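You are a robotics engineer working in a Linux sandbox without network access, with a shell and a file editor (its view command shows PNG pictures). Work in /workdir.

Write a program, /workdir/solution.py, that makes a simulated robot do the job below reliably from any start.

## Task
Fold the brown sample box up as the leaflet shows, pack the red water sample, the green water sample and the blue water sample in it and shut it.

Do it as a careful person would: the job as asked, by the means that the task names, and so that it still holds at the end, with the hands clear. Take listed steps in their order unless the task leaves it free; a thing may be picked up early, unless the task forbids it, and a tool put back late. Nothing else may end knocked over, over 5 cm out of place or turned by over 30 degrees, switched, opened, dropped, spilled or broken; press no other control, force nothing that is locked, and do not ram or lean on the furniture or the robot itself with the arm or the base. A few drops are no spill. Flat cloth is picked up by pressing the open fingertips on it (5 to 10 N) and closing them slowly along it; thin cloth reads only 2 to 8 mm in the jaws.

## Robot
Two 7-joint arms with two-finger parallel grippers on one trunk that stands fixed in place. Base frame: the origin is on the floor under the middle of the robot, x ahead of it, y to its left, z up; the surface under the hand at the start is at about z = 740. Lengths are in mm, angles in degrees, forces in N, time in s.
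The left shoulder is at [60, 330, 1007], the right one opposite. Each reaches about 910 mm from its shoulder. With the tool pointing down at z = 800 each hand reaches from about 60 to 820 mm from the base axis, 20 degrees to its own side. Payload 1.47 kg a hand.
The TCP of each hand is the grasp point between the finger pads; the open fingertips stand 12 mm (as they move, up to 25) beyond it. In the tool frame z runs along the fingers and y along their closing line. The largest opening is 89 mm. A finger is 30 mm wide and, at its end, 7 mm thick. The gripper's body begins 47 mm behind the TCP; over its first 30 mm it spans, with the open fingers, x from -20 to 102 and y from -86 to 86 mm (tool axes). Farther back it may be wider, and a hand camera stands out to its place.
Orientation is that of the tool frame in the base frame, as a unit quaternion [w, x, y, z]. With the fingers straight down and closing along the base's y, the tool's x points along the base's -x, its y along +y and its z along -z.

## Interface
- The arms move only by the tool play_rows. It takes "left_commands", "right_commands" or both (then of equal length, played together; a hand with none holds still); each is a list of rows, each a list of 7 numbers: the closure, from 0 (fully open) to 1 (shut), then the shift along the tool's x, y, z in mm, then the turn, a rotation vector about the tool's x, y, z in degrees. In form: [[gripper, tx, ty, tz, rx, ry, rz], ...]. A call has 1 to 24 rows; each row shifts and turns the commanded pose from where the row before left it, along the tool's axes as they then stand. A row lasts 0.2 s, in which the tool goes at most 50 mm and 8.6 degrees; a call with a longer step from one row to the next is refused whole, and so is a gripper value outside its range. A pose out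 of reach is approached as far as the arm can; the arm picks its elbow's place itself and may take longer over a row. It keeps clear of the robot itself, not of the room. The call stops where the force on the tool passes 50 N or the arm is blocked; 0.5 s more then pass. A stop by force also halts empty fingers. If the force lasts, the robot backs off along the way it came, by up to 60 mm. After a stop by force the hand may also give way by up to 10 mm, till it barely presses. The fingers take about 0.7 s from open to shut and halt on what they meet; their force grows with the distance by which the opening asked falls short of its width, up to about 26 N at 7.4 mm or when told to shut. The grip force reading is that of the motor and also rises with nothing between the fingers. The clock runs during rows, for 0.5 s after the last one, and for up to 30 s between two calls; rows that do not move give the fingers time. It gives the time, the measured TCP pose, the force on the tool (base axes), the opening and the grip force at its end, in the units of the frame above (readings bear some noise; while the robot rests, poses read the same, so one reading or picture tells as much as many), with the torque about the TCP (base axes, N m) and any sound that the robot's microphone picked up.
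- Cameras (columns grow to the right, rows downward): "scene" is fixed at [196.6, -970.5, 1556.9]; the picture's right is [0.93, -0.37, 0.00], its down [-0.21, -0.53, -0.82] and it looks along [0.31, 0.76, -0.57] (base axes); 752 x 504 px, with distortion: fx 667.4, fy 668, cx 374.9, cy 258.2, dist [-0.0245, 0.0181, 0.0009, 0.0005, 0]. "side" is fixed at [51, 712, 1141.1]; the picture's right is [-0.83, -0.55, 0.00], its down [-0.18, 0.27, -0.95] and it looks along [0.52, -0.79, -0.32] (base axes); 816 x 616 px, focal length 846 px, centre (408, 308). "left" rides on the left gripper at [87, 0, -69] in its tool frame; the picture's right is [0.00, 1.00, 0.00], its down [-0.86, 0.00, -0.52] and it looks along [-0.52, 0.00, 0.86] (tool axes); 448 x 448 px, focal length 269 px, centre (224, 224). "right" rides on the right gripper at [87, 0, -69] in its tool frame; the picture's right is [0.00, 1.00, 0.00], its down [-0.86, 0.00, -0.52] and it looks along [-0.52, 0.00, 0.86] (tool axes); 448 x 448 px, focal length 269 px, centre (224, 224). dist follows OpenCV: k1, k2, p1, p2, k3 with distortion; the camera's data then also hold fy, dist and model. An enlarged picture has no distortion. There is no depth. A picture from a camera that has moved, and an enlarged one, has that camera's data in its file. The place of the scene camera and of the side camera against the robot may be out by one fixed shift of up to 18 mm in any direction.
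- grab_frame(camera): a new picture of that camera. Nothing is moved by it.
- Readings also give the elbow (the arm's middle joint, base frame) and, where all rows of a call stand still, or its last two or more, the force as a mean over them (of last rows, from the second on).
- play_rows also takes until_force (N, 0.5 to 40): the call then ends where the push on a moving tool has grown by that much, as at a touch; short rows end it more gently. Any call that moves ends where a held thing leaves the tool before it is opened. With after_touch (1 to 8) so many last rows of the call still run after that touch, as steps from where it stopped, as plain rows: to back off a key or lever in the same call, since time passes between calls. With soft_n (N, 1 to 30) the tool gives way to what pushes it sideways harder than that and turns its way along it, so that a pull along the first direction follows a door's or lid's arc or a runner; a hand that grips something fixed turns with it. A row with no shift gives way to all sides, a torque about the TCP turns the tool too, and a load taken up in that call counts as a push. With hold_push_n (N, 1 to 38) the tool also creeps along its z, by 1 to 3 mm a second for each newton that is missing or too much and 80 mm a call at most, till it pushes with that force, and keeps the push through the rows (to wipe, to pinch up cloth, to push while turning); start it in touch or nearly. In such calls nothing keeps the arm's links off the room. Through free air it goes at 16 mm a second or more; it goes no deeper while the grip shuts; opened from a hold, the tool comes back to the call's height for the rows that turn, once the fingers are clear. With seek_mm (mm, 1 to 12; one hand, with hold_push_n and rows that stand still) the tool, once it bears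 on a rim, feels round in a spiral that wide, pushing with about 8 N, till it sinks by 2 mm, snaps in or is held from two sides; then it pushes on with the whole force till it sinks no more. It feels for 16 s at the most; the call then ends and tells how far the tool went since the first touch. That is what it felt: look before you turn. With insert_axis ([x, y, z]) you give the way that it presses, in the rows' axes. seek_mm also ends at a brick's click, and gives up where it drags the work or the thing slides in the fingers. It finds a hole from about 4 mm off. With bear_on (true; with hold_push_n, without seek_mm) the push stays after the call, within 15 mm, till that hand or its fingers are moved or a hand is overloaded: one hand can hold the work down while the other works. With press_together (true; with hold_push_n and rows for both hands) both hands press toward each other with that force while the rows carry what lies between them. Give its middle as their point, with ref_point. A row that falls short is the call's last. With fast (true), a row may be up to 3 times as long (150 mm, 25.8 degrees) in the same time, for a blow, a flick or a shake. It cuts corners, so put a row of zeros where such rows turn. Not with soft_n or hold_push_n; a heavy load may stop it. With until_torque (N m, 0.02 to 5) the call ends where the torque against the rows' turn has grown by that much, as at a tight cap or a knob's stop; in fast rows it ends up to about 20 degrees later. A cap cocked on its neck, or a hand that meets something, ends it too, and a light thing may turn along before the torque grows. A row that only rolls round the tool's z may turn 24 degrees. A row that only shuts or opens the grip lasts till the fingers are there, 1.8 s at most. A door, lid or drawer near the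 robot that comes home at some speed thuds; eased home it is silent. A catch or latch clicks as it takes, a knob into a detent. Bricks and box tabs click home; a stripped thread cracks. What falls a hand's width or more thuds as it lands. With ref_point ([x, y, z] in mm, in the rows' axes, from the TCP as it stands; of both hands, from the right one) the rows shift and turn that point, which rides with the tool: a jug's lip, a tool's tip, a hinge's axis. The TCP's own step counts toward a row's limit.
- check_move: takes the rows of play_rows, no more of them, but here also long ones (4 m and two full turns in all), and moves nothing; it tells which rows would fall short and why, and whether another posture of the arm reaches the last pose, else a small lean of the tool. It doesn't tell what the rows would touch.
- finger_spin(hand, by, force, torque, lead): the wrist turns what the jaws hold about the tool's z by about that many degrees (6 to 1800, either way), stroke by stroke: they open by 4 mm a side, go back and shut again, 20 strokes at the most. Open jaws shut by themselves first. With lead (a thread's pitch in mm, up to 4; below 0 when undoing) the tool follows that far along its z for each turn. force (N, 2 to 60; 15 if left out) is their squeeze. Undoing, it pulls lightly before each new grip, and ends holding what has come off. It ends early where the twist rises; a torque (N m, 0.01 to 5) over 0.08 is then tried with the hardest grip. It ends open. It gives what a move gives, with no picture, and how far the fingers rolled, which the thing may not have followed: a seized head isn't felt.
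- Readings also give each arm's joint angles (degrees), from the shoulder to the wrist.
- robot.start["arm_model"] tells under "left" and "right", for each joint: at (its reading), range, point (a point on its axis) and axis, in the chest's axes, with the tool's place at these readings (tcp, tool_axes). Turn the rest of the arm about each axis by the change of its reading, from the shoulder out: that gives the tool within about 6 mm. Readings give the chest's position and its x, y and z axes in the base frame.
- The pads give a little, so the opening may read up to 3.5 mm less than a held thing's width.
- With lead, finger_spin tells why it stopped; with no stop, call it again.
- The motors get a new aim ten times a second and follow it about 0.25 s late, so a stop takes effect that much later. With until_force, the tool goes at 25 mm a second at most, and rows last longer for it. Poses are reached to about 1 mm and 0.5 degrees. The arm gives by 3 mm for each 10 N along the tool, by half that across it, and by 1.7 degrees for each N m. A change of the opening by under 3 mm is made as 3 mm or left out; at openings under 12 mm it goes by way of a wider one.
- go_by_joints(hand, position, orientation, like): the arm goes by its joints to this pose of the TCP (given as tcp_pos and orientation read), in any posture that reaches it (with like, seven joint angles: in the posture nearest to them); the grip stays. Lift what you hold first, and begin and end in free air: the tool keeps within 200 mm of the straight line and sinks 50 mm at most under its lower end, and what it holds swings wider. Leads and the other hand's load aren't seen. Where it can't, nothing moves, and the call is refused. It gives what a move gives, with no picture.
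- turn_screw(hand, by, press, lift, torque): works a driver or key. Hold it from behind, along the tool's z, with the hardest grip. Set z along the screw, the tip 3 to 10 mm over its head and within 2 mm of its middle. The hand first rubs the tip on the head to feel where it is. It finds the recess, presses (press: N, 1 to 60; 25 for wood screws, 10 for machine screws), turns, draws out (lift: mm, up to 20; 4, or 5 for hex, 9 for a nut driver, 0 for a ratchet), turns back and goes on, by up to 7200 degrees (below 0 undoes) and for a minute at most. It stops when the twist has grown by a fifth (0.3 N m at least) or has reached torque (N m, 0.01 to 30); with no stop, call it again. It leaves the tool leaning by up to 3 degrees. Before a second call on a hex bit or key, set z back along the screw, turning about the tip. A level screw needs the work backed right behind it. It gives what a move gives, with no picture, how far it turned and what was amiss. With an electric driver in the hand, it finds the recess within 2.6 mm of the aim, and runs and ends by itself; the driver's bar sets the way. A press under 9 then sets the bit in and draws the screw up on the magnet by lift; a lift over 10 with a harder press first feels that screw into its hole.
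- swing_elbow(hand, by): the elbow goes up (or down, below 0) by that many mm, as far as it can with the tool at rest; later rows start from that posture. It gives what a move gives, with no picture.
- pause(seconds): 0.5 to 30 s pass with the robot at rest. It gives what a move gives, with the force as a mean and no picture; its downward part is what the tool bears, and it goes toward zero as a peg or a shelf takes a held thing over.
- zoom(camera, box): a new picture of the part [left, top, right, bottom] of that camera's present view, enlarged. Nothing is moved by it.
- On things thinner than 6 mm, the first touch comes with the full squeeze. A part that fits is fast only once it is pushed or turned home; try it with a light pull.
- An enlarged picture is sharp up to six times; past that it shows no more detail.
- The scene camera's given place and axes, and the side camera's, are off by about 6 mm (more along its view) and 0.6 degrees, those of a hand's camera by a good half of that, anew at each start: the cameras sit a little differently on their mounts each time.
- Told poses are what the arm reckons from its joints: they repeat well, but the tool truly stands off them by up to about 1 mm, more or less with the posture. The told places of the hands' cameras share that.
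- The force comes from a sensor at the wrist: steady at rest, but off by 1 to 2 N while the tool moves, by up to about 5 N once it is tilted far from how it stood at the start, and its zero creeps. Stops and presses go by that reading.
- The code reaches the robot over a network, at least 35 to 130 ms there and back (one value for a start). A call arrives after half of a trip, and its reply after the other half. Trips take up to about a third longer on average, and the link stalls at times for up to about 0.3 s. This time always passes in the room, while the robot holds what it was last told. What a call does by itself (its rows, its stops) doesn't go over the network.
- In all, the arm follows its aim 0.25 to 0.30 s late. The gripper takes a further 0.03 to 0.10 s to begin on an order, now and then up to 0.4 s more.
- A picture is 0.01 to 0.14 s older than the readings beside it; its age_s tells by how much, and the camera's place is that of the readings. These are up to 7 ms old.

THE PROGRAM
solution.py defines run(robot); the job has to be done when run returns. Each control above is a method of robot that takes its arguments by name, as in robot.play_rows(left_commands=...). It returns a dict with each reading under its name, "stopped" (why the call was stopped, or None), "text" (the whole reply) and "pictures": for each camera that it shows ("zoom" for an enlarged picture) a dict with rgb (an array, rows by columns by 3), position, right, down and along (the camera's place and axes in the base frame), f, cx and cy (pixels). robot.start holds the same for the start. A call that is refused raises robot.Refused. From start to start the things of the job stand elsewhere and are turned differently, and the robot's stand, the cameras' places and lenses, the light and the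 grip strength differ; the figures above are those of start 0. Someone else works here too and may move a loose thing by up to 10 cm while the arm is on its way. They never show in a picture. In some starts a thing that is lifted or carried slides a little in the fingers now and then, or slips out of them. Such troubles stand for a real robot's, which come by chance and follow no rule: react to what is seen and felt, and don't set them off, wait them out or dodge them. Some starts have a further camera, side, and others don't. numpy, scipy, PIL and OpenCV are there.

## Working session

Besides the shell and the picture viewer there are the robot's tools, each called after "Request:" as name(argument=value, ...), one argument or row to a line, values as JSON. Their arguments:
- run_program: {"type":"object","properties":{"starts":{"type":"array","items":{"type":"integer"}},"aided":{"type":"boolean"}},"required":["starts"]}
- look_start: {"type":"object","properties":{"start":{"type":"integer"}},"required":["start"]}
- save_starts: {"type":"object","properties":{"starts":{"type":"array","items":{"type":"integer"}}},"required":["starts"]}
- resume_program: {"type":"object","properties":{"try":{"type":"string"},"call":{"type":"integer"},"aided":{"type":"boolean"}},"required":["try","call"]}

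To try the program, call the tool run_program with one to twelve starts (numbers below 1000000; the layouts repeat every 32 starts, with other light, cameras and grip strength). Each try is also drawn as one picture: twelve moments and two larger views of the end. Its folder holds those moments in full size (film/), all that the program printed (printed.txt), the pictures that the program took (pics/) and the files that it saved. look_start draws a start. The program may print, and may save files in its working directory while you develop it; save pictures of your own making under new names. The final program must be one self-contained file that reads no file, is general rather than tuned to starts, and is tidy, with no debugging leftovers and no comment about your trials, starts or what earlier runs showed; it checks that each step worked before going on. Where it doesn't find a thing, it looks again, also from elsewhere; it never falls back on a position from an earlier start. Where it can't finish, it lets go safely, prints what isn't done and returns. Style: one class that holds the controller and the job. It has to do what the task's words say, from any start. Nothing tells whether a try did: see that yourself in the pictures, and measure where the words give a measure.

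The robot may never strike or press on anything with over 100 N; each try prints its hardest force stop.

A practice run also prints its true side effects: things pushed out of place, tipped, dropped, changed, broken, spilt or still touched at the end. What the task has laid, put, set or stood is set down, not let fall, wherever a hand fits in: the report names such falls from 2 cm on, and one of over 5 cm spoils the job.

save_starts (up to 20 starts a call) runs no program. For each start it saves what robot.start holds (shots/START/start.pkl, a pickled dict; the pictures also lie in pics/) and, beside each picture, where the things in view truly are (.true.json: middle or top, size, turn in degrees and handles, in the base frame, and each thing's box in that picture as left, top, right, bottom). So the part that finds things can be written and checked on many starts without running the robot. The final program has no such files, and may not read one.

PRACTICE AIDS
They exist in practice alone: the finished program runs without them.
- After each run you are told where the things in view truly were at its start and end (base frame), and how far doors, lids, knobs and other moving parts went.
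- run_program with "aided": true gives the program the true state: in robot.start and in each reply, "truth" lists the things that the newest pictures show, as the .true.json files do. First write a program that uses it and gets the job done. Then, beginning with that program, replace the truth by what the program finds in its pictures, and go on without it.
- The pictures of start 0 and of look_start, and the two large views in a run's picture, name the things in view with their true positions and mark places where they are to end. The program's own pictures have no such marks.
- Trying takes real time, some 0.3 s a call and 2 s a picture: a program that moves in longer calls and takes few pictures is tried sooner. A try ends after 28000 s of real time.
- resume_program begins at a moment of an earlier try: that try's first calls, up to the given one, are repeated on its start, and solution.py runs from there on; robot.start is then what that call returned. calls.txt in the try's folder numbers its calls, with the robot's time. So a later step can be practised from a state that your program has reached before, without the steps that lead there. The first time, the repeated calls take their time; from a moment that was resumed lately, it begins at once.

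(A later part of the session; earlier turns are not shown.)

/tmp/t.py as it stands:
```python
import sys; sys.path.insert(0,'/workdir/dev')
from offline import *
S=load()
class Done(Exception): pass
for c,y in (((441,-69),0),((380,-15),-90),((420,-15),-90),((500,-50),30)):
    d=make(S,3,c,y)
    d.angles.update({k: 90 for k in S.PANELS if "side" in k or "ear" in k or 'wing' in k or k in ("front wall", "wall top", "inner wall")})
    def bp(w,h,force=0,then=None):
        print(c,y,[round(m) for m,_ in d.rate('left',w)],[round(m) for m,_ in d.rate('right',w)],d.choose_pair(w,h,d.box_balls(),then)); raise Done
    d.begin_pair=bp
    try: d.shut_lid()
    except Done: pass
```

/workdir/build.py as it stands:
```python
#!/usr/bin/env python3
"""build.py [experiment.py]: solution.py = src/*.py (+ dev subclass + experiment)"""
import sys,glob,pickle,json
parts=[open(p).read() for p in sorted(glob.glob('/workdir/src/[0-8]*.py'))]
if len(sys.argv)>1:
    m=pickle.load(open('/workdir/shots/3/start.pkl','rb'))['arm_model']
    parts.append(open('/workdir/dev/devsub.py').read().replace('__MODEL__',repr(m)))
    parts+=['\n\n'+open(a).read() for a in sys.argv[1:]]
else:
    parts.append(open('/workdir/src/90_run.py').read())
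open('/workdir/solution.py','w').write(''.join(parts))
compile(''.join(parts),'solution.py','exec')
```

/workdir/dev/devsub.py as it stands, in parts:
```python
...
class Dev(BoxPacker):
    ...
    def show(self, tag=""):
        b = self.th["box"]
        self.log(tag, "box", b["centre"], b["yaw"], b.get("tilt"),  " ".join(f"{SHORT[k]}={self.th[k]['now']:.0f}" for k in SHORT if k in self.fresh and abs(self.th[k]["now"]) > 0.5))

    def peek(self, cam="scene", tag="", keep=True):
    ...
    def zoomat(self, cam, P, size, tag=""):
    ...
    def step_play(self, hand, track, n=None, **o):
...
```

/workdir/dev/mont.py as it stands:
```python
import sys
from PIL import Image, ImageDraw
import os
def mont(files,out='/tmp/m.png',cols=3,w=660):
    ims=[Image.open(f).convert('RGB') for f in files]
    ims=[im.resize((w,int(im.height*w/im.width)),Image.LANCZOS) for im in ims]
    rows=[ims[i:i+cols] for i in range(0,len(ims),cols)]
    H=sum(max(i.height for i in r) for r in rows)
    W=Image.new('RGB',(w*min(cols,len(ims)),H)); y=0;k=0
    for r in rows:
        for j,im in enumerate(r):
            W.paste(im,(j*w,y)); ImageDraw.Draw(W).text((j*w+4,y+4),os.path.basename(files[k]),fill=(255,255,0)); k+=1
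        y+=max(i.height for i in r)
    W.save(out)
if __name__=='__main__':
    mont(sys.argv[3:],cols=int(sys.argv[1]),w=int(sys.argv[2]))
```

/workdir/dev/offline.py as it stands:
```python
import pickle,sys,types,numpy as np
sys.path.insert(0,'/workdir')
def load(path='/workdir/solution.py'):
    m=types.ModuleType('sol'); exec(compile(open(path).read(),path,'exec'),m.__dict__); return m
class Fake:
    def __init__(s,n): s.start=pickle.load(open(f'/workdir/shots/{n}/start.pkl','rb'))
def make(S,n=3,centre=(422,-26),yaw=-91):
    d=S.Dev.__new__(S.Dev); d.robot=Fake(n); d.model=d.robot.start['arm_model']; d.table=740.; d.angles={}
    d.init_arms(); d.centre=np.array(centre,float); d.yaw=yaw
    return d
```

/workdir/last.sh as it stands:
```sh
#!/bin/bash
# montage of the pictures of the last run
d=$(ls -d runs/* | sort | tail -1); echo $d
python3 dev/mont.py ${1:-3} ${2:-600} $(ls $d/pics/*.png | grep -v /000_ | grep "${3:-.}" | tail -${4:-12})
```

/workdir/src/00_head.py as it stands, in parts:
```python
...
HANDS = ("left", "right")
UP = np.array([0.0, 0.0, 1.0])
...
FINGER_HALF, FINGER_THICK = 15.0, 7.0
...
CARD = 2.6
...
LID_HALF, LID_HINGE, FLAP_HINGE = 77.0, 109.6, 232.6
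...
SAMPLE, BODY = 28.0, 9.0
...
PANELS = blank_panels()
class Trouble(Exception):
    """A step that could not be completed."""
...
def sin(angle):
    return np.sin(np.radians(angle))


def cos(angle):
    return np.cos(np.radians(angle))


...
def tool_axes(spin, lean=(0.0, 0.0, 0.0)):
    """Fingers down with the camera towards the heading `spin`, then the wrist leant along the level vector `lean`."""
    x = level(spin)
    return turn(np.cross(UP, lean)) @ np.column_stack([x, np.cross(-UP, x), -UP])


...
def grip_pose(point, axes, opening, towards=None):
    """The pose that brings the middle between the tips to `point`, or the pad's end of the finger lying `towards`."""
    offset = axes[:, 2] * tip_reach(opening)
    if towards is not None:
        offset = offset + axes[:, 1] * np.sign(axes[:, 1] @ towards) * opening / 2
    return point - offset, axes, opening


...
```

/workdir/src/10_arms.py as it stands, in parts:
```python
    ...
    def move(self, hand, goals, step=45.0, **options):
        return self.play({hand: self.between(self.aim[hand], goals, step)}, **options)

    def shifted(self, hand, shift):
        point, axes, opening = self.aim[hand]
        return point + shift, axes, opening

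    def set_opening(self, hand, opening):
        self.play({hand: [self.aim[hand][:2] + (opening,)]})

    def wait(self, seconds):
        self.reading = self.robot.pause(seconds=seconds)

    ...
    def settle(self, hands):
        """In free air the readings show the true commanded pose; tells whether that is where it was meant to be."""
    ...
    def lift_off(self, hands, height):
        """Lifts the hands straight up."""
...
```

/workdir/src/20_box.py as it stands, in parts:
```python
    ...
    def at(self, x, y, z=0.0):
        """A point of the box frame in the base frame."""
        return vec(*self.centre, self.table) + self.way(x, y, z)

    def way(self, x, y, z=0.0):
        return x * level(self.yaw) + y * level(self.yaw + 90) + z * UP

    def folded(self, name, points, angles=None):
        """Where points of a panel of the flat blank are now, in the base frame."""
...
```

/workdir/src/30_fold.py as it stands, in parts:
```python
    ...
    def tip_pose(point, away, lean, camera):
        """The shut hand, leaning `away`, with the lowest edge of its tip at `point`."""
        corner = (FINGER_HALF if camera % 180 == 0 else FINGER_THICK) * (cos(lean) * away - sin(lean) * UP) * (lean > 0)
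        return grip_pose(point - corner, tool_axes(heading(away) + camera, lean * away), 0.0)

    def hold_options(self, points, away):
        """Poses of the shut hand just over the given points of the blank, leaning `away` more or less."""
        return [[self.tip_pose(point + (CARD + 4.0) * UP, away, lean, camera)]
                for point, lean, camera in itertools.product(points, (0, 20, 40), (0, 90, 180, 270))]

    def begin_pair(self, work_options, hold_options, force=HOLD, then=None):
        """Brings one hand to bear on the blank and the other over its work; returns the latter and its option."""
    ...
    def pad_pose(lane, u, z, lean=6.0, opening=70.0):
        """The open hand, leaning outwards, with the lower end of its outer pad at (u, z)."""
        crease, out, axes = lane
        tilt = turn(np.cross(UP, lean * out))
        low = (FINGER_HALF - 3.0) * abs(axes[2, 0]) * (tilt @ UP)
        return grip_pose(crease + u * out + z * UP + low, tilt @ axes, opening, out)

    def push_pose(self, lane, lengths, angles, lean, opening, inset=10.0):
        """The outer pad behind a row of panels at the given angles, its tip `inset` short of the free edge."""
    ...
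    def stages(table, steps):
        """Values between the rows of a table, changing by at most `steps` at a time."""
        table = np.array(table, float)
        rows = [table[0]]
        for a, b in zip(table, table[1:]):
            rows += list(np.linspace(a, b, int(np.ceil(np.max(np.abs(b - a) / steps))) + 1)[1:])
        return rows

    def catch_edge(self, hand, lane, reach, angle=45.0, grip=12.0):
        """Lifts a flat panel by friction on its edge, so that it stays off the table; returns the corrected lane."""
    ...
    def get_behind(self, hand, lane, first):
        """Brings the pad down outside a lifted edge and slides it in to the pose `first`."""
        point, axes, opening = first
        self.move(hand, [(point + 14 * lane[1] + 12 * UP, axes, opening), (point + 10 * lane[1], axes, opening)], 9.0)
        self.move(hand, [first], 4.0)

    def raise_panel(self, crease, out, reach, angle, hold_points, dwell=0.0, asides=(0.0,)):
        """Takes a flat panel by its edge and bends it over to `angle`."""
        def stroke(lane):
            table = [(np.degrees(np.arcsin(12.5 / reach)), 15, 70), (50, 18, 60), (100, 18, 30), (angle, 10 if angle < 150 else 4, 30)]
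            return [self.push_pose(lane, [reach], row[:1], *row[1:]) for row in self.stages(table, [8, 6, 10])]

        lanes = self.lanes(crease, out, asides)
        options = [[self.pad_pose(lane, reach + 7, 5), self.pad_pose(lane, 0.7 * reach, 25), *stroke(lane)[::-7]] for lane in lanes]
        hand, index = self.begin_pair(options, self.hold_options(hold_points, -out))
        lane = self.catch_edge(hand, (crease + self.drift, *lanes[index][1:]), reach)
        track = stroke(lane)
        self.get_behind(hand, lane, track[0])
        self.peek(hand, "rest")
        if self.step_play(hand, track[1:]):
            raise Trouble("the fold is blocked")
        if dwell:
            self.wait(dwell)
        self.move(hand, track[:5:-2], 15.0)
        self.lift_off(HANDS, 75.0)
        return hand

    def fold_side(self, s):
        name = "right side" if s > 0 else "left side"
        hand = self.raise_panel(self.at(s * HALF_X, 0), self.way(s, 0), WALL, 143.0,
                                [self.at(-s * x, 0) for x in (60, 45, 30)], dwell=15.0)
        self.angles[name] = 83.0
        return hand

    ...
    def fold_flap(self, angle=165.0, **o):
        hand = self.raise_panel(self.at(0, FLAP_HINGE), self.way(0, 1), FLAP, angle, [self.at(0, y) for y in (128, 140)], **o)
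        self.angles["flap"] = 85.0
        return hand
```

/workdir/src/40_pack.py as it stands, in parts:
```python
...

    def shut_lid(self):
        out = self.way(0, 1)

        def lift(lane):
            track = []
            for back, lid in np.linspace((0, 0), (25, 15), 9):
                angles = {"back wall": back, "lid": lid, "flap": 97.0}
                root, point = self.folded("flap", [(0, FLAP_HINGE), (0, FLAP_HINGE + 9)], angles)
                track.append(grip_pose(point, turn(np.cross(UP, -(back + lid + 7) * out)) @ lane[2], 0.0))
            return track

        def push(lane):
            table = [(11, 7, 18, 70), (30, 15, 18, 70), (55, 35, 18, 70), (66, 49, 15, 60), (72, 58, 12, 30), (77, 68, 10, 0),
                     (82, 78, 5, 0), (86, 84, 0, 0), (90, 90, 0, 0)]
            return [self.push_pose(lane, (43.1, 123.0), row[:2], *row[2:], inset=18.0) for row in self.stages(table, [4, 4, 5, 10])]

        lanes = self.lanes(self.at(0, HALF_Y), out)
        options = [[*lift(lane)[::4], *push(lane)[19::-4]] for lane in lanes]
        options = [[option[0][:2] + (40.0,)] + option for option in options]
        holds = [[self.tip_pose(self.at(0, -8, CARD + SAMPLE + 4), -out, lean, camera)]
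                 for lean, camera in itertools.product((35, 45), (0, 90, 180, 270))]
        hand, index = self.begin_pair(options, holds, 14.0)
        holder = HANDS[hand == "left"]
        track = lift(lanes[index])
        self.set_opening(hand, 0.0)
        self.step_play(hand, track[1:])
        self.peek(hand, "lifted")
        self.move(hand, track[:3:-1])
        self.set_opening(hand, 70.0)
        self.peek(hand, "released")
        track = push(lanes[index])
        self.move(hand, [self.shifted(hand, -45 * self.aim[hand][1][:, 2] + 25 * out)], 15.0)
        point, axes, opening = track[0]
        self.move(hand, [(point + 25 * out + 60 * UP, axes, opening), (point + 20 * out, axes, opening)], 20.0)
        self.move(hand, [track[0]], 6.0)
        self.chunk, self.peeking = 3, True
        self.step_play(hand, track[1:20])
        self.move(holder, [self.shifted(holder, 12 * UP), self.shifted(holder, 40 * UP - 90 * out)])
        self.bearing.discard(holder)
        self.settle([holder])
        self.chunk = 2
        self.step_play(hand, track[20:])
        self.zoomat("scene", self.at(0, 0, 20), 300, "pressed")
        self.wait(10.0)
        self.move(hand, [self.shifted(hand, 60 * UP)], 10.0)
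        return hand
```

```bash
cd /workdir && python3 - <<'EOF'
p='src/40_pack.py'
s=open(p).read()
s=s[:s.index("    def shut_lid")]+'''    def shut_lid(self):
        out = self.way(0, 1)

        def lift(s, camera):
            track = []
            for back, lid in np.linspace((0, 0), (28, 17), 10):
                angles = {"back wall": back, "lid": lid, "left wing": 90.0, "right wing": 90.0}
                point = self.folded("right wing" if s > 0 else "left wing", [(s * (LID_HALF + 13), 190)], angles)[0]
                track.append(grip_pose(point, tool_axes(self.yaw + 90 + camera, (20 - back - lid) * out), 0.0))
            return track

        def push(camera, back, lid, inset=18.0):
            slope = back + lid
            lean = np.interp(slope, [70, 110, 145, 180], [20, 35, 35, 0])
            face = max(slope, 90 - lean)
            corner = self.folded("lid", [(0, FLAP_HINGE)], {"back wall": back, "lid": lid})[0]
            point = corner + (2.0 * sin(face) - inset * cos(face)) * out - (CARD / 2 * cos(face) + inset * sin(face)) * UP
            axes = tool_axes(self.yaw + 90 + camera, lean * out)
            return grip_pose(point + FINGER_HALF * (cos(lean) * out - sin(lean) * UP), axes, 0.0)

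        rising = self.stages([(11, 7), (30, 15), (55, 35), (74, 61)], 4.0)
        falling = self.stages([(74, 61), (82, 78), (90, 90)], 3.0)[1:]
        plans = list(itertools.product((-1, 1), (0, 180)))
        options = [[lift(*plan)[0][:2] + (36.0,), *lift(*plan)[3::3], *(push(plan[1], *row) for row in rising[::-3])] for plan in plans]
        holds = [[self.tip_pose(self.at(0, -8, CARD + SAMPLE + 4), -out, lean, camera)]
                 for lean, camera in itertools.product((35, 50), (0, 90, 180, 270))]
        hand, index = self.begin_pair(options, holds, 14.0)
        holder = HANDS[hand == "left"]
        track = lift(*plans[index])
        self.set_opening(hand, 0.0)
        self.step_play(hand, track[1:])
        self.peek(hand, "lifted")
        self.move(hand, track[:4:-1])
        self.set_opening(hand, 36.0)
        self.peek(hand, "released")
        track = [push(plans[index][1], *row) for row in rising + falling]
        self.move(hand, [self.shifted(hand, 55 * UP)], 15.0)
        point, axes, opening = track[0]
        self.move(hand, [(point + 25 * out + 90 * UP, axes, opening), (point + 20 * out, axes, opening)], 20.0)
        self.move(hand, [track[0]], 6.0)
        self.chunk, self.peeking = 3, True
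        self.step_play(hand, track[1:len(rising)])
        self.zoomat("scene", self.at(0, 0, 50), 350, "held")
        self.move(holder, [self.shifted(holder, 6 * UP), self.shifted(holder, 10 * UP - 90 * self.aim[holder][1][:, 2])])
        self.bearing.discard(holder)
        self.settle([holder])
        self.chunk = 2
        self.step_play(hand, track[len(rising):])
        self.zoomat("scene", self.at(0, 0, 20), 300, "pressed")
        self.wait(10.0)
        self.move(hand, [self.shifted(hand, 60 * UP)], 10.0)
        return hand
'''
open(p,'w').write(s)
EOF
cat > exp/e1.py <<'EOF'
def run(robot):
    d = Dev(robot)
    d.angles.update({k: 90 for k in PANELS if "side" in k or "ear" in k or "wing" in k or k in ("front wall", "wall top", "inner wall", "flap")})
    d.show()
    d.peek(d.shut_lid(), "shut")
    d.wait(10)
    d.zoomat("scene", d.at(0, 0, 20), 300)
EOF
python3 build.py exp/e1.py; python3 /tmp/t.py; tail -1 runs/041_start3/calls.txt
cat > pr.sh <<'EOF'
#!/bin/bash
d=$(ls -d runs/* | sort | tail -1); cat $d/printed.txt | sed 's/Ls=[0-9]* //; s/Rs=[0-9]* //; s/[LR][fb]=[0-9]* //g; s/[ABC]=[0-9]* //g' | cut -c1-130
EOF
chmod +x pr.sh
```

```text
(441, -69) 0 [26, 27, 37, 37] [9, 9, -2, -2] (np.float64(25.824375505237906), 'left', 3, 'right', 4)
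(380, -15) -90 [-21, -21, -26, -26] [-11, -11, -10, -10] None
(420, -15) -90 [-54, -54, -56, -56] [-43, -43, -43, -43] None
(500, -50) 30 [5, 21, 18, 21] [51, 38, 38, 38] (np.float64(19.816128884493004), 'left', 3, 'right', 6)
327 491.7 s grab_frame
```

Request:
resume_program(
  try="runs/041_start3",
  call=327,
  aided=true,
)

```text
start 3: the program ran to its end; ended at 552 s after 47 calls; force stops 0; side effects: none; picture: runs/042_start3/film.png
truly, at the start (base frame, mm): brown sample box middle [411.0, -29.0, 741.0], turned -90.0 degrees; red water sample middle [525.0, -215.0, 754.0], turned 37.0 degrees; brown sample box inside top [412.0, -29.0, 743.0], turned -90.0 degrees; green water sample middle [722.0, -172.0, 754.0], turned 161.0 degrees; blue water sample middle [650.0, 210.0, 754.0], turned 4.0 degrees; brown sample box right side middle [411.0, -132.0, 741.0], turned to 0.0 degrees (shut 90.0, open 0.0); brown sample box right back ear middle [498.0, -132.0, 741.0], turned to 0.0 degrees (shut 90.0, open 0.0); brown sample box right front ear middle [320.0, -132.0, 741.0], turned to -0.0 degrees (shut 90.0, open 0.0); brown sample box left side middle [411.0, 74.0, 741.0], turned to 0.0 degrees (shut 90.0, open 0.0); brown sample box left front ear middle [320.0, 74.0, 741.0], turned to -0.0 degrees (shut 90.0, open 0.0); brown sample box right lid wing middle [585.0, -122.0, 741.0], turned to 0.0 degrees (shut 90.0, open 0.0); brown sample box left back ear middle [498.0, 74.0, 741.0], turned to 0.0 degrees (shut 90.0, open 0.0); brown sample box front wall middle [322.0, -29.0, 741.0], turned to -0.0 degrees (shut 90.0, open 0.0); brown sample box back wall middle [499.0, -29.0, 741.0], turned to -0.0 degrees (shut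 90.0, open 0.0); brown sample box wall top middle [298.0, -29.0, 741.0], turned to -0.0 degrees (shut 90.0, open 0.0); brown sample box inner wall middle [273.0, -29.0, 741.0], turned to -0.0 degrees (shut 90.0, open 0.0)
truly, at the end (base frame, mm): brown sample box middle [442.0, -68.0, 741.0], turned 0.0 degrees; red water sample middle [397.0, -66.0, 757.0], turned -90.0 degrees; brown sample box inside top [442.0, -67.0, 743.0], turned 0.0 degrees; green water sample middle [442.0, -67.0, 757.0], turned -90.0 degrees; blue water sample middle [488.0, -68.0, 757.0], turned -91.0 degrees; brown sample box wall top middle [442.0, -132.0, 785.0], turned to 88.4 degrees (shut 90.0, open 0.0); brown sample box front wall middle [442.0, -135.0, 763.0], turned to 89.3 degrees (shut 90.0, open 0.0); brown sample box inner wall middle [442.0, -128.0, 764.0], turned to 90.6 degrees (shut 90.0, open 0.0); brown sample box right front ear middle [497.0, -132.0, 763.0], turned to 89.5 degrees (shut 90.0, open 0.0); brown sample box left front ear middle [388.0, -132.0, 763.0], turned to 89.5 degrees (shut 90.0, open 0.0); brown sample box left side middle [361.0, -68.0, 763.0], turned to 89.8 degrees (shut 90.0, open 0.0); brown sample box right side middle [524.0, -69.0, 763.0], turned to 89.0 degrees (shut 90.0, open 0.0); brown sample box right back ear middle [500.0, -4.0, 763.0], turned to 87.5 degrees (shut 90.0, open 0.0); brown sample box left back ear middle [385.0, -4.0, 763.0], turned to 86.2 degrees (shut 90.0, open 0.0); brown sample box back wall middle [442.0, 20.0, 744.0], turned to 7.9 degrees (shut 90.0, open 0.0); brown sample box lid middle [443.0, 101.0, 759.0], turned to 2.6 degrees (shut 90.0, open 0.0)
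truly, parts that move: brown sample box right side turns from 90 (shut) to 0 (open) degrees: 0 at the start, 0 to 89 on the way, 89 at the end; brown sample box right back ear turns from 90 (shut) to 0 (open) degrees: 0 at the start, 0 to 87.5 on the way, 87.5 at the end; brown sample box right front ear turns from 90 (shut) to 0 (open) degrees: -0 at the start, -0 to 89.5 on the way, 89.5 at the end; brown sample box left side turns from 90 (shut) to 0 (open) degrees: 0 at the start, 0 to 89.9 on the way, 89.8 at the end; brown sample box left front ear turns from 90 (shut) to 0 (open) degrees: -0 at the start, -0 to 89.5 on the way, 89.5 at the end; brown sample box right lid wing turns from 90 (shut) to 0 (open) degrees: 0 at the start, 0 to 90.2 on the way, 81.3 at the end; brown sample box left back ear turns from 90 (shut) to 0 (open) degrees: 0 at the start, 0 to 86.3 on the way, 86.2 at the end; brown sample box front wall turns from 90 (shut) to 0 (open) degrees: -0 at the start, -0 to 89.3 on the way, 89.3 at the end
 B=88 C=91 L=3 Lw=96 Rw=81 F=98
[515] row6 l p [ -0.7 197.1 122.1] e [-0.7 -0.2  0.5] F [ 0.1  0.  -0.1] w 0.0 0.0 g 21.1
[515]  box [442.0, -68.0, 741.0] 0.0 0 Ls=90 Rs=89 Lb=86 Rb=88 A=89 B=88 C=91 D=8 L=3 Lw=96 F=97
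[517] row9 l p [  0. 156. 149.] e [ 0.  -0.4  1.4] F [-0.1 -0.2 -0.4] w 0.0 0.0 g 21.1
[517]  box [442.0, -68.0, 741.0] 0.0 0 Ls=90 Rs=89 Lb=86 Rb=88 A=89 B=88 C=91 D=8 L=3 Lw=96 F=97
[518] row12 l p [ -0.5 117.1 156.3] e [-0.5 -0.7  0.1] F [ 0.2  0.1 -0.4] w 0.0 0.0 g 21.5
[518]  box [442.0, -68.0, 741.0] 0.0 0 Ls=90 Rs=89 Lb=86 Rb=88 A=89 B=88 C=91 D=8 L=3 Lw=95 F=97
[519] row15 l p [ -0.4  79.6 150.4] e [-0.4  0.2 -0.3] F [ 0.1 -0.3 -0.3] w 0.0 0.0 g 21.5
[519]  box [442.0, -68.0, 741.0] 0.0 0 Ls=90 Rs=89 Lb=86 Rb=88 A=89 B=88 C=91 D=8 L=3 Lw=95 Rw=81
[520] row18 l p [ -0.3  42.3 136. ] e [-0.3 -0.4 -0.3] F [-0.2 -0.4 -0.2] w 0.0 0.0 g 21.0
[520]  box [442.0, -68.0, 741.0] 0.0 0 Ls=90 Rs=89 Lb=86 Rb=88 A=89 B=88 C=91 D=8 L=3 Lw=95 Rw=81
[521] row21 l p [  0.2  32.4 128.3] e [ 0.2  0.6 -0.9] F [ 0.1 -0.5 -0.4] w 0.0 0.0 g 20.9
[521]  box [442.0, -68.0, 741.0] 0.0 0 Ls=90 Rs=89 Lb=86 Rb=88 A=89 B=88 C=91 D=8 L=3 Lw=95 Rw=81
[521] held box [442.0, -68.0, 741.0] 0.0 0 Ls=90 Rs=89 Lf=90 Rf=90 Lb=86 Rb=88 A=89 B=88 C=91 D=8 L=3
[524] row2 l p [  0.3  20.1 118. ] e [ 0.3  0.4 -0.3] F [ 0.  -0.6 -0.4] w 0.0 0.0 g 21.8
[524]  box [442.0, -68.0, 741.0] 0.0 0 Ls=90 Rs=89 Lf=90 Rf=90 Lb=86 Rb=88 A=89 B=88 C=91 D=8 L=3
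[526] row4 l p [ -0.3   7.4 108.7] e [-0.3 -0.4 -0.2] F [-0.2 -0.3 -0.3] w 0.0 0.0 g 21.1
[526]  box [442.0, -68.0, 741.0] 0.0 0 Ls=90 Rs=89 Lf=90 Rf=90 Lb=86 Rb=88 A=89 B=88 C=91 D=8 L=3
[527] row6 l p [ 0.4 -3.  98.4] e [ 0.4  0.1 -0.4] F [-0.2 -0.2 -0.3] w 0.0 0.0 g 21.3
[527]  box [442.0, -68.0, 741.0] 0.0 0 Ls=90 Rs=89 Lf=90 Rf=90 Lb=86 Rb=88 A=89 B=88 C=91 D=8 L=3
[528] row8 l p [  1.  -14.9  85. ] e [ 1.  -0.4 -0.1] F [-0.3 -0.2  0.1] w 0.0 0.0 g 21.2
[528]  box [442.0, -68.0, 741.0] 0.0 0 Ls=90 Rs=89 Lf=90 Rf=90 Lb=86 Rb=88 A=89 B=88 C=91 D=8 L=3
[529] row10 l p [  3.5 -21.5  76.7] e [3.5 2.  6.7] F [-4.5 12.8 13.1] w 0.0 0.0 g 21.2
[529]  box [442.0, -68.0, 741.0] 0.0 0 Ls=90 Rs=89 Lf=90 Rf=90 Lb=86 Rb=88 A=89 B=88 C=91 D=8 L=3
[529] pressed box [442.0, -68.0, 741.0] 0.0 0 Ls=90 Rs=89 Lf=90 Rf=90 Lb=86 Rb=88 A=89 B=88 C=91 D=8 L=3
[542] shut box [442.0, -68.0, 741.0] 0.0 0 Ls=90 Rs=89 Lf=90 Rf=90 Lb=86 Rb=88 A=89 B=88 C=91 D=8 L=3
[552]  box [442.0, -68.0, 741.0] 0.0 0 Ls=90 Rs=89 Lf=90 Rf=90 Lb=86 Rb=88 A=89 B=88 C=91 D=8 L=3
```

```bash
cd /workdir && ./pr.sh; ./last.sh 3 600 zoom 6
```

```text
[492]  box [441.0, -69.0, 741.0] 0.0 0 Rw=81
[492] pair 26 left 3 right 4
[500] drift [ 0.6 -0.5 -0. ]
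[504] row99 l p [ 76.5 142.9 110.4] e [-0.5  0.9  0.8] F [-2.   1.8 -0.2] w 2.8 0.0 g 24.6
[504] lifted box [442.0, -68.0, 741.0] 0.0 0 D=28 L=16 Rw=90 F=97
[507] released box [442.0, -68.0, 741.0] 0.0 0 D=6 L=1 Rw=81 F=97
[514] row3 l p [ -0.4 226.   87.4] e [-0.4 -0.2  0.2] F [-0.2 -0.6 -0.2] w 0.0 0.0 g 21.0
[514]  box [442.0, -68.0, 741.0] 0.0 0 L=3 Lw=96 Rw=81 F=98
[515] row6 l p [ -0.7 197.1 122.1] e [-0.7 -0.2  0.5] F [ 0.1  0.  -0.1] w 0.0 0.0 g 21.1
[515]  box [442.0, -68.0, 741.0] 0.0 0 D=8 L=3 Lw=96 F=97
[517] row9 l p [  0. 156. 149.] e [ 0.  -0.4  1.4] F [-0.1 -0.2 -0.4] w 0.0 0.0 g 21.1
[517]  box [442.0, -68.0, 741.0] 0.0 0 D=8 L=3 Lw=96 F=97
[518] row12 l p [ -0.5 117.1 156.3] e [-0.5 -0.7  0.1] F [ 0.2  0.1 -0.4] w 0.0 0.0 g 21.5
[518]  box [442.0, -68.0, 741.0] 0.0 0 D=8 L=3 Lw=95 F=97
[519] row15 l p [ -0.4  79.6 150.4] e [-0.4  0.2 -0.3] F [ 0.1 -0.3 -0.3] w 0.0 0.0 g 21.5
[519]  box [442.0, -68.0, 741.0] 0.0 0 D=8 L=3 Lw=95 Rw=81
[520] row18 l p [ -0.3  42.3 136. ] e [-0.3 -0.4 -0.3] F [-0.2 -0.4 -0.2] w 0.0 0.0 g 21.0
[520]  box [442.0, -68.0, 741.0] 0.0 0 D=8 L=3 Lw=95 Rw=81
[521] row21 l p [  0.2  32.4 128.3] e [ 0.2  0.6 -0.9] F [ 0.1 -0.5 -0.4] w 0.0 0.0 g 20.9
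[521]  box [442.0, -68.0, 741.0] 0.0 0 D=8 L=3 Lw=95 Rw=81
[521] held box [442.0, -68.0, 741.0] 0.0 0 D=8 L=3
[524] row2 l p [  0.3  20.1 118. ] e [ 0.3  0.4 -0.3] F [ 0.  -0.6 -0.4] w 0.0 0.0 g 21.8
[524]  box [442.0, -68.0, 741.0] 0.0 0 D=8 L=3
[526] row4 l p [ -0.3   7.4 108.7] e [-0.3 -0.4 -0.2] F [-0.2 -0.3 -0.3] w 0.0 0.0 g 21.1
[526]  box [442.0, -68.0, 741.0] 0.0 0 D=8 L=3
[527] row6 l p [ 0.4 -3.  98.4] e [ 0.4  0.1 -0.4] F [-0.2 -0.2 -0.3] w 0.0 0.0 g 21.3
[527]  box [442.0, -68.0, 741.0] 0.0 0 D=8 L=3
[528] row8 l p [  1.  -14.9  85. ] e [ 1.  -0.4 -0.1] F [-0.3 -0.2  0.1] w 0.0 0.0 g 21.2
[528]  box [442.0, -68.0, 741.0] 0.0 0 D=8 L=3
[529] row10 l p [  3.5 -21.5  76.7] e [3.5 2.  6.7] F [-4.5 12.8 13.1] w 0.0 0.0 g 21.2
[529]  box [442.0, -68.0, 741.0] 0.0 0 D=8 L=3
[529] pressed box [442.0, -68.0, 741.0] 0.0 0 D=8 L=3
[542] shut box [442.0, -68.0, 741.0] 0.0 0 D=8 L=3
[552]  box [442.0, -68.0, 741.0] 0.0 0 D=8 L=3
runs/042_start3
```

View /tmp/m.png

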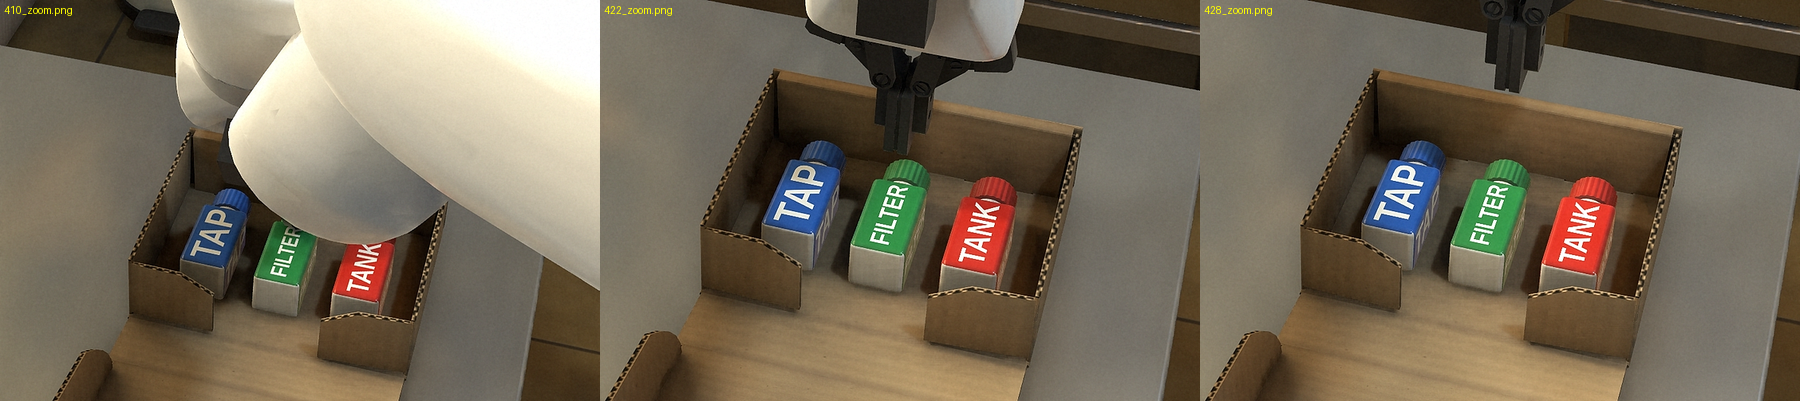

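```bash
cd /workdir && python3 - <<'EOF'
p='src/40_pack.py'
s=open(p).read()
s=s.replace("np.linspace((0, 0), (28, 17), 10)","np.linspace((0, 0), (42, 18), 13)").replace("(20 - back - lid) * out","(25 - back - lid) * out")
s=s.replace("[(11, 7), (30, 15), (55, 35), (74, 61)]","[(8, 3), (30, 12), (55, 35), (74, 61)]")
s=s.replace("self.move(holder, [self.shifted(holder, 6 * UP), self.shifted(holder, 10 * UP - 90 * self.aim[holder][1][:, 2])])",
 "self.move(holder, [self.shifted(holder, 6 * UP), self.shifted(holder, 10 * UP - 90 * self.aim[holder][1][:, 2]),\n                           self.shifted(holder, 90 * UP - 170 * out)])")
open(p,'w').write(s)
EOF
python3 build.py exp/e1.py; python3 /tmp/t.py
```

```text
(441, -69) 0 [22, 27, 35, 37] [8, 8, -16, -16] (np.float64(26.008735374562974), 'left', 3, 'right', 4)
(380, -15) -90 [-22, -22, -44, -44] [-30, -30, -11, -11] None
(420, -15) -90 [-55, -55, -73, -73] [-59, -59, -44, -44] None
(500, -50) 30 [4, 21, 17, 21] [51, 35, 27, 27] (np.float64(20.462162616868184), 'left', 1, 'right', 6)
```

Request:
resume_program(
  try="runs/041_start3",
  call=327,
  aided=true,
)

```text
start 3: the program ran to its end; ended at 554 s after 47 calls; force stops 0; side effects: sample box lid is still touched; picture: runs/043_start3/film.png
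truly, at the start (base frame, mm): brown sample box middle [411.0, -29.0, 741.0], turned -90.0 degrees; red water sample middle [525.0, -215.0, 754.0], turned 37.0 degrees; brown sample box inside top [412.0, -29.0, 743.0], turned -90.0 degrees; green water sample middle [722.0, -172.0, 754.0], turned 161.0 degrees; blue water sample middle [650.0, 210.0, 754.0], turned 4.0 degrees; brown sample box right side middle [411.0, -132.0, 741.0], turned to 0.0 degrees (shut 90.0, open 0.0); brown sample box right back ear middle [498.0, -132.0, 741.0], turned to 0.0 degrees (shut 90.0, open 0.0); brown sample box right front ear middle [320.0, -132.0, 741.0], turned to -0.0 degrees (shut 90.0, open 0.0); brown sample box left side middle [411.0, 74.0, 741.0], turned to 0.0 degrees (shut 90.0, open 0.0); brown sample box left front ear middle [320.0, 74.0, 741.0], turned to -0.0 degrees (shut 90.0, open 0.0); brown sample box right lid wing middle [585.0, -122.0, 741.0], turned to 0.0 degrees (shut 90.0, open 0.0); brown sample box left back ear middle [498.0, 74.0, 741.0], turned to 0.0 degrees (shut 90.0, open 0.0); brown sample box front wall middle [322.0, -29.0, 741.0], turned to -0.0 degrees (shut 90.0, open 0.0); brown sample box back wall middle [499.0, -29.0, 741.0], turned to -0.0 degrees (shut 90.0, open 0.0); brown sample box wall top middle [298.0, -29.0, 741.0], turned to -0.0 degrees (shut 90.0, open 0.0); brown sample box inner wall middle [273.0, -29.0, 741.0], turned to -0.0 degrees (shut 90.0, open 0.0)
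truly, at the end (base frame, mm): brown sample box middle [443.0, -95.0, 741.0], turned -1.0 degrees; red water sample middle [396.0, -91.0, 757.0], turned -91.0 degrees; brown sample box inside top [443.0, -93.0, 743.0], turned -1.0 degrees; green water sample middle [442.0, -91.0, 757.0], turned -91.0 degrees; blue water sample middle [488.0, -94.0, 757.0], turned -91.0 degrees; brown sample box lid flap middle [442.0, -135.0, 841.0], turned to 86.1 degrees (shut 90.0, open 0.0); brown sample box lid middle [443.0, -74.0, 819.0], turned to 62.8 degrees (shut 90.0, open 0.0); brown sample box left lid wing middle [367.0, -84.0, 808.0], turned to 95.4 degrees (shut 90.0, open 0.0); brown sample box right lid wing middle [521.0, -86.0, 808.0], turned to 86.9 degrees (shut 90.0, open 0.0); brown sample box wall top middle [442.0, -159.0, 784.0], turned to 92.2 degrees (shut 90.0, open 0.0); brown sample box inner wall middle [442.0, -155.0, 763.0], turned to 86.8 degrees (shut 90.0, open 0.0); brown sample box front wall middle [442.0, -162.0, 763.0], turned to 89.3 degrees (shut 90.0, open 0.0); brown sample box back wall middle [443.0, -26.0, 763.0], turned to 82.5 degrees (shut 90.0, open 0.0); brown sample box left side middle [361.0, -94.0, 763.0], turned to 89.8 degrees (shut 90.0, open 0.0); brown sample box left front ear middle [387.0, -158.0, 763.0], turned to 89.5 degrees (shut 90.0, open 0.0); brown sample box left back ear middle [386.0, -31.0, 763.0], turned to 89.0 degrees (shut 90.0, open 0.0)
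truly, parts that move: brown sample box right side turns from 90 (shut) to 0 (open) degrees: 0 at the start, 0 to 89.5 on the way, 89.5 at the end; brown sample box right back ear turns from 90 (shut) to 0 (open) degrees: 0 at the start, 0 to 90.1 on the way, 90 at the end; brown sample box right front ear turns from 90 (shut) to 0 (open) degrees: -0 at the start, -0 to 89.5 on the way, 89.5 at the end; brown sample box left side turns from 90 (shut) to 0 (open) degrees: 0 at the start, 0 to 89.9 on the way, 89.8 at the end; brown sample box left front ear turns from 90 (shut) to 0 (open) degrees: -0 at the start, -0 to 89.5 on the way, 89.5 at the end; brown sample box right lid wing turns from 90 (shut) to 0 (open) degrees: 0 at the start, 0 to 90.5 on the way, 86.9 at the end; brown sample box left back ear turns from 90 (shut) to 0 (open) degrees: 0 at the start, 0 to 90.1 on the way, 89 at the end; brown sample box front wall turns from 90 (shut) to 0 (open) degrees: -0 at the start, -0 to 89.3 on the way, 89.3 at the end
 212.9 105.8] e [-0.8 -0.5  0.3] F [-0.1  1.1 -0.1] w 0.0 0.0 g 22.5
[517]  box [442.0, -69.0, 741.0] 0.0 0 Ls=90 Rs=89 Lb=86 Rb=88 A=89 B=88 C=91 L=8 Lw=96 Rw=81 F=97
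[519] row9 l p [ -0.6 173.3 139.6] e [-0.6 -0.7  0.7] F [ 0.   1.1 -0.3] w 0.0 0.0 g 21.7
[519]  box [442.0, -69.0, 741.0] 0.0 0 Ls=90 Rs=89 Lb=86 Rb=88 A=89 B=88 C=91 D=49 L=12 Lw=96 F=97
[520] row12 l p [ -0.5 130.4 155.3] e [-0.5 -1.4  0.5] F [ 0.1  0.3 -0.1] w 0.0 0.0 g 21.6
[520]  box [442.0, -69.0, 741.0] 0.0 0 Ls=90 Rs=89 Lb=88 A=89 B=88 C=91 D=66 L=12 Lw=95 Rw=81 F=97
[521] row15 l p [ -0.5  90.8 153.9] e [-0.5 -1.2 -0. ] F [-0.3  0.2  0. ] w 0.0 0.0 g 21.4
[521]  box [442.0, -69.0, 741.0] 0.0 0 Ls=90 Rs=89 Lb=89 A=89 B=88 C=91 D=84 L=11 Lw=95 Rw=81 F=97
[522] row18 l p [ -0.3  53.8 142.9] e [-0.3 -0.5  0.6] F [-0.8  1.   0.6] w 0.0 0.0 g 22.2
[522]  box [442.0, -69.0, 741.0] 0.0 0 Ls=90 Rs=89 Lb=90 A=89 B=88 C=91 D=91 L=25 Lw=95 Rw=81 F=97
[524] row21 l p [ -0.7  31.3 128.9] e [-0.7 -0.5 -0.3] F [-0.3  1.7  0.2] w 0.0 0.0 g 22.2
[524]  box [442.0, -69.0, 741.0] 0.0 0 Ls=90 Rs=89 Lb=90 A=89 B=88 C=91 D=91 L=41 Lw=95 Rw=81 F=97
[524] held box [442.0, -69.0, 741.0] 0.0 0 Ls=90 Rs=89 Lf=90 Lb=90 A=89 B=88 C=91 D=91 L=41 Lw=95 Rw=81 F=97
[527] row2 l p [ -0.1  18.8 118.4] e [-0.1 -0.9  0.1] F [0.5 0.1 0.9] w 0.0 0.0 g 21.8
[527]  box [442.0, -73.0, 741.0] 0.0 0 Ls=90 Rs=89 Lb=90 Rb=90 A=89 B=88 C=91 D=91 L=49 Lw=95 Rw=86 F=94
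[528] row4 l p [  0.4   8.1 108.7] e [ 0.4  0.3 -0.2] F [-0.1  0.6  1.2] w 0.0 0.0 g 21.7
[528]  box [442.0, -78.0, 741.0] 0.0 0 Ls=90 Rs=89 Lb=90 Rb=90 A=89 B=88 C=91 D=91 L=57 Lw=95 Rw=86 F=94
[529] row6 l p [ 0.6 -3.1 99.4] e [ 0.6 -0.   0.6] F [-0.5  0.2  0.8] w 0.0 0.0 g 20.9
[529]  box [441.0, -82.0, 741.0] 0.0 0 Ls=90 Rs=89 Lb=90 Rb=90 A=89 B=88 C=91 D=91 L=66 Lw=95 Rw=87 F=94
[530] row8 l p [  1.5 -16.   92. ] e [ 1.5 -1.5  6.9] F [-1.8  3.  11.3] w 0.0 0.0 g 21.7
[530]  box [443.0, -87.0, 741.0] 0.0 0 Ls=90 Rs=89 Lf=90 Lb=90 A=89 B=88 C=91 D=91 L=73 Lw=95 Rw=87 F=94
[531] row10 l p [  4.9 -26.5  94. ] e [ 4.9 -3.  24. ] F [-6.9 11.5 36.2] w 0.0 0.0 g 22.0
[531]  box [447.0, -94.0, 741.0] 0.0 0 Ls=90 Rs=89 Lf=90 A=89 B=90 C=89 D=91 L=73 Lw=95 Rw=87 F=93
[531] pressed box [447.0, -94.0, 741.0] 0.0 0 Ls=90 Rs=89 Lf=90 A=89 B=90 C=89 D=91 L=73 Lw=95 Rw=87 F=93
[543] shut box [443.0, -95.0, 741.0] -1.0 0 Ls=90 Lf=90 Lb=89 A=89 B=92 C=87 D=82 L=63 Lw=95 Rw=87 F=86
[554]  box [443.0, -95.0, 741.0] -1.0 0 Ls=90 Lf=90 Lb=89 A=89 B=92 C=87 D=82 L=63 Lw=95 Rw=87 F=86
```

```bash
cd /workdir && ./pr.sh; ./last.sh 3 600 zoom 6
```

```text
[492]  box [441.0, -69.0, 741.0] 0.0 0 Rw=81
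[492] pair 26 left 2 right 6
[500] drift [-0.6 -1.2 -0. ]
[505] row99 l p [ 76.1 115.3 127.5] e [-0.9  1.7  1.4] F [-1.9  2.9  2.9] w 3.1 0.0 g 25.0
[505] lifted box [441.0, -68.0, 741.0] 1.0 0 D=45 L=16 Rw=90 F=97
[509] released box [442.0, -69.0, 741.0] 0.0 0 L=2 Rw=81 F=97
[516] row3 l p [ -1.1 234.8  70.5] e [-1.1 -0.7 -0. ] F [ 0.   0.3 -0.5] w 0.0 0.0 g 22.1
[516]  box [442.0, -69.0, 741.0] 0.0 0 L=4 Lw=96 Rw=81 F=97
[517] row6 l p [ -0.8 212.9 105.8] e [-0.8 -0.5  0.3] F [-0.1  1.1 -0.1] w 0.0 0.0 g 22.5
[517]  box [442.0, -69.0, 741.0] 0.0 0 L=8 Lw=96 Rw=81 F=97
[519] row9 l p [ -0.6 173.3 139.6] e [-0.6 -0.7  0.7] F [ 0.   1.1 -0.3] w 0.0 0.0 g 21.7
[519]  box [442.0, -69.0, 741.0] 0.0 0 D=49 L=12 Lw=96 F=97
[520] row12 l p [ -0.5 130.4 155.3] e [-0.5 -1.4  0.5] F [ 0.1  0.3 -0.1] w 0.0 0.0 g 21.6
[520]  box [442.0, -69.0, 741.0] 0.0 0 D=66 L=12 Lw=95 Rw=81 F=97
[521] row15 l p [ -0.5  90.8 153.9] e [-0.5 -1.2 -0. ] F [-0.3  0.2  0. ] w 0.0 0.0 g 21.4
[521]  box [442.0, -69.0, 741.0] 0.0 0 D=84 L=11 Lw=95 Rw=81 F=97
[522] row18 l p [ -0.3  53.8 142.9] e [-0.3 -0.5  0.6] F [-0.8  1.   0.6] w 0.0 0.0 g 22.2
[522]  box [442.0, -69.0, 741.0] 0.0 0 D=91 L=25 Lw=95 Rw=81 F=97
[524] row21 l p [ -0.7  31.3 128.9] e [-0.7 -0.5 -0.3] F [-0.3  1.7  0.2] w 0.0 0.0 g 22.2
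[524]  box [442.0, -69.0, 741.0] 0.0 0 D=91 L=41 Lw=95 Rw=81 F=97
[524] held box [442.0, -69.0, 741.0] 0.0 0 D=91 L=41 Lw=95 Rw=81 F=97
[527] row2 l p [ -0.1  18.8 118.4] e [-0.1 -0.9  0.1] F [0.5 0.1 0.9] w 0.0 0.0 g 21.8
[527]  box [442.0, -73.0, 741.0] 0.0 0 D=91 L=49 Lw=95 Rw=86 F=94
[528] row4 l p [  0.4   8.1 108.7] e [ 0.4  0.3 -0.2] F [-0.1  0.6  1.2] w 0.0 0.0 g 21.7
[528]  box [442.0, -78.0, 741.0] 0.0 0 D=91 L=57 Lw=95 Rw=86 F=94
[529] row6 l p [ 0.6 -3.1 99.4] e [ 0.6 -0.   0.6] F [-0.5  0.2  0.8] w 0.0 0.0 g 20.9
[529]  box [441.0, -82.0, 741.0] 0.0 0 D=91 L=66 Lw=95 Rw=87 F=94
[530] row8 l p [  1.5 -16.   92. ] e [ 1.5 -1.5  6.9] F [-1.8  3.  11.3] w 0.0 0.0 g 21.7
[530]  box [443.0, -87.0, 741.0] 0.0 0 D=91 L=73 Lw=95 Rw=87 F=94
[531] row10 l p [  4.9 -26.5  94. ] e [ 4.9 -3.  24. ] F [-6.9 11.5 36.2] w 0.0 0.0 g 22.0
[531]  box [447.0, -94.0, 741.0] 0.0 0 D=91 L=73 Lw=95 Rw=87 F=93
[531] pressed box [447.0, -94.0, 741.0] 0.0 0 D=91 L=73 Lw=95 Rw=87 F=93
[543] shut box [443.0, -95.0, 741.0] -1.0 0 D=82 L=63 Lw=95 Rw=87 F=86
[554]  box [443.0, -95.0, 741.0] -1.0 0 D=82 L=63 Lw=95 Rw=87 F=86
runs/043_start3
```

View /tmp/m.png

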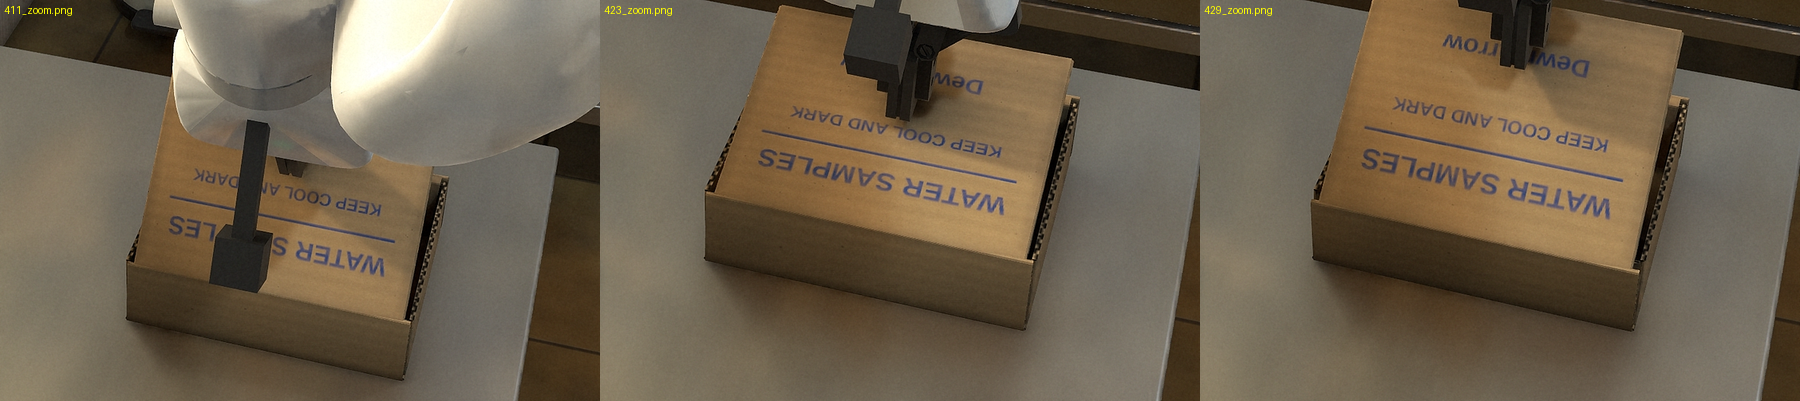

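```bash
cd /workdir && python3 - <<'EOF'
p='src/30_fold.py'
s=open(p).read()
old=s[s.index("    def raise_panel"):s.index("    def fold_side")]
new='''    def raise_panel(self, crease, out, reach, angle, hold_points, dwell=0.0, start=0.0):
        """Takes a panel, flat or standing at `start`, by its edge and bends it over to `angle`."""
        def stroke(lane):
            table = [(np.degrees(np.arcsin(12.5 / reach)), 15, 70), (50, 18, 60), (100, 18, 30), (angle, 10 if angle < 150 else 4, 30)]
            rows = [row for row in self.stages(table, [8, 6, 10]) if row[0] > start - 25]
            return [self.push_pose(lane, [reach], row[:1], *row[1:]) for row in rows]

        lanes = self.lanes(crease, out)
        options = [[self.pad_pose(lane, reach + 7, 5 + (start > 20) * 55), self.pad_pose(lane, 0.7 * reach, 25), *stroke(lane)[::-7]]
                   for lane in lanes]
        hand, index = self.begin_pair(options, self.hold_options(hold_points, -out))
        lane = (crease + self.drift, *lanes[index][1:])
        if start <= 20:
            lane = self.catch_edge(hand, lane, reach)
        track = stroke(lane)
        self.get_behind(hand, lane, track[0])
        self.peek(hand, "rest")
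        if self.step_play(hand, track[1:]):
            raise Trouble("the fold is blocked")
        self.peek(hand, "most")
        if dwell:
            self.wait(dwell)
        self.move(hand, track[:-11:-2], 15.0)
        self.lift_off(HANDS, 75.0)
        return hand

'''
s=s.replace(old,new)
open(p,'w').write(s)
p='src/40_pack.py'
s=open(p).read()
s=s.replace("np.linspace((0, 0), (42, 18), 13)","np.linspace((0, 0), (45, 14), 13)")
s=s.replace("[(8, 3), (30, 12), (55, 35), (74, 61)]","[(8, 3), (30, 9), (90, 12), (90, 40)]").replace("[(74, 61), (82, 78), (90, 90)], 3.0","[(90, 40), (90, 90)], 5.0")
s=s.replace("(90, 12), (90, 40)], 4.0","(90, 12), (90, 40)], 6.0")
s=s.replace("itertools.product((35, 50), (0, 90, 180, 270))]","itertools.product((35, 50), (0, 90, 270))]")
s=s.replace("self.move(hand, [self.shifted(hand, 60 * UP)], 10.0)","self.move(hand, [self.shifted(hand, 120 * UP)], 10.0)")
open(p,'w').write(s)
EOF
cat > exp/e1.py <<'EOF'
def run(robot):
    d = Dev(robot)
    d.angles.update({k: 90 for k in PANELS if "side" in k or "ear" in k or "wing" in k or k in ("front wall", "wall top", "inner wall", "flap")})
    d.show()
    d.peek(d.fold_flap(angle=182, dwell=20, start=97), "free", keep=False)
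    d.peek(d.shut_lid(), "shut")
    d.wait(10)
    d.zoomat("scene", d.at(0, 0, 20), 300)
EOF
python3 build.py exp/e1.py; python3 /tmp/t.py
```

```text
(441, -69) 0 [23, 27, 35, 37] [6, 6, -16, -16] (np.float64(26.008735374562974), 'left', 3, 'right', 3)
(380, -15) -90 [-25, -25, -44, -44] [-30, -30, -13, -13] None
(420, -15) -90 [-57, -57, -73, -73] [-59, -59, -46, -46] None
(500, -50) 30 [4, 21, 17, 21] [51, 35, 27, 27] (np.float64(17.329370568529697), 'left', 1, 'right', 3)
```

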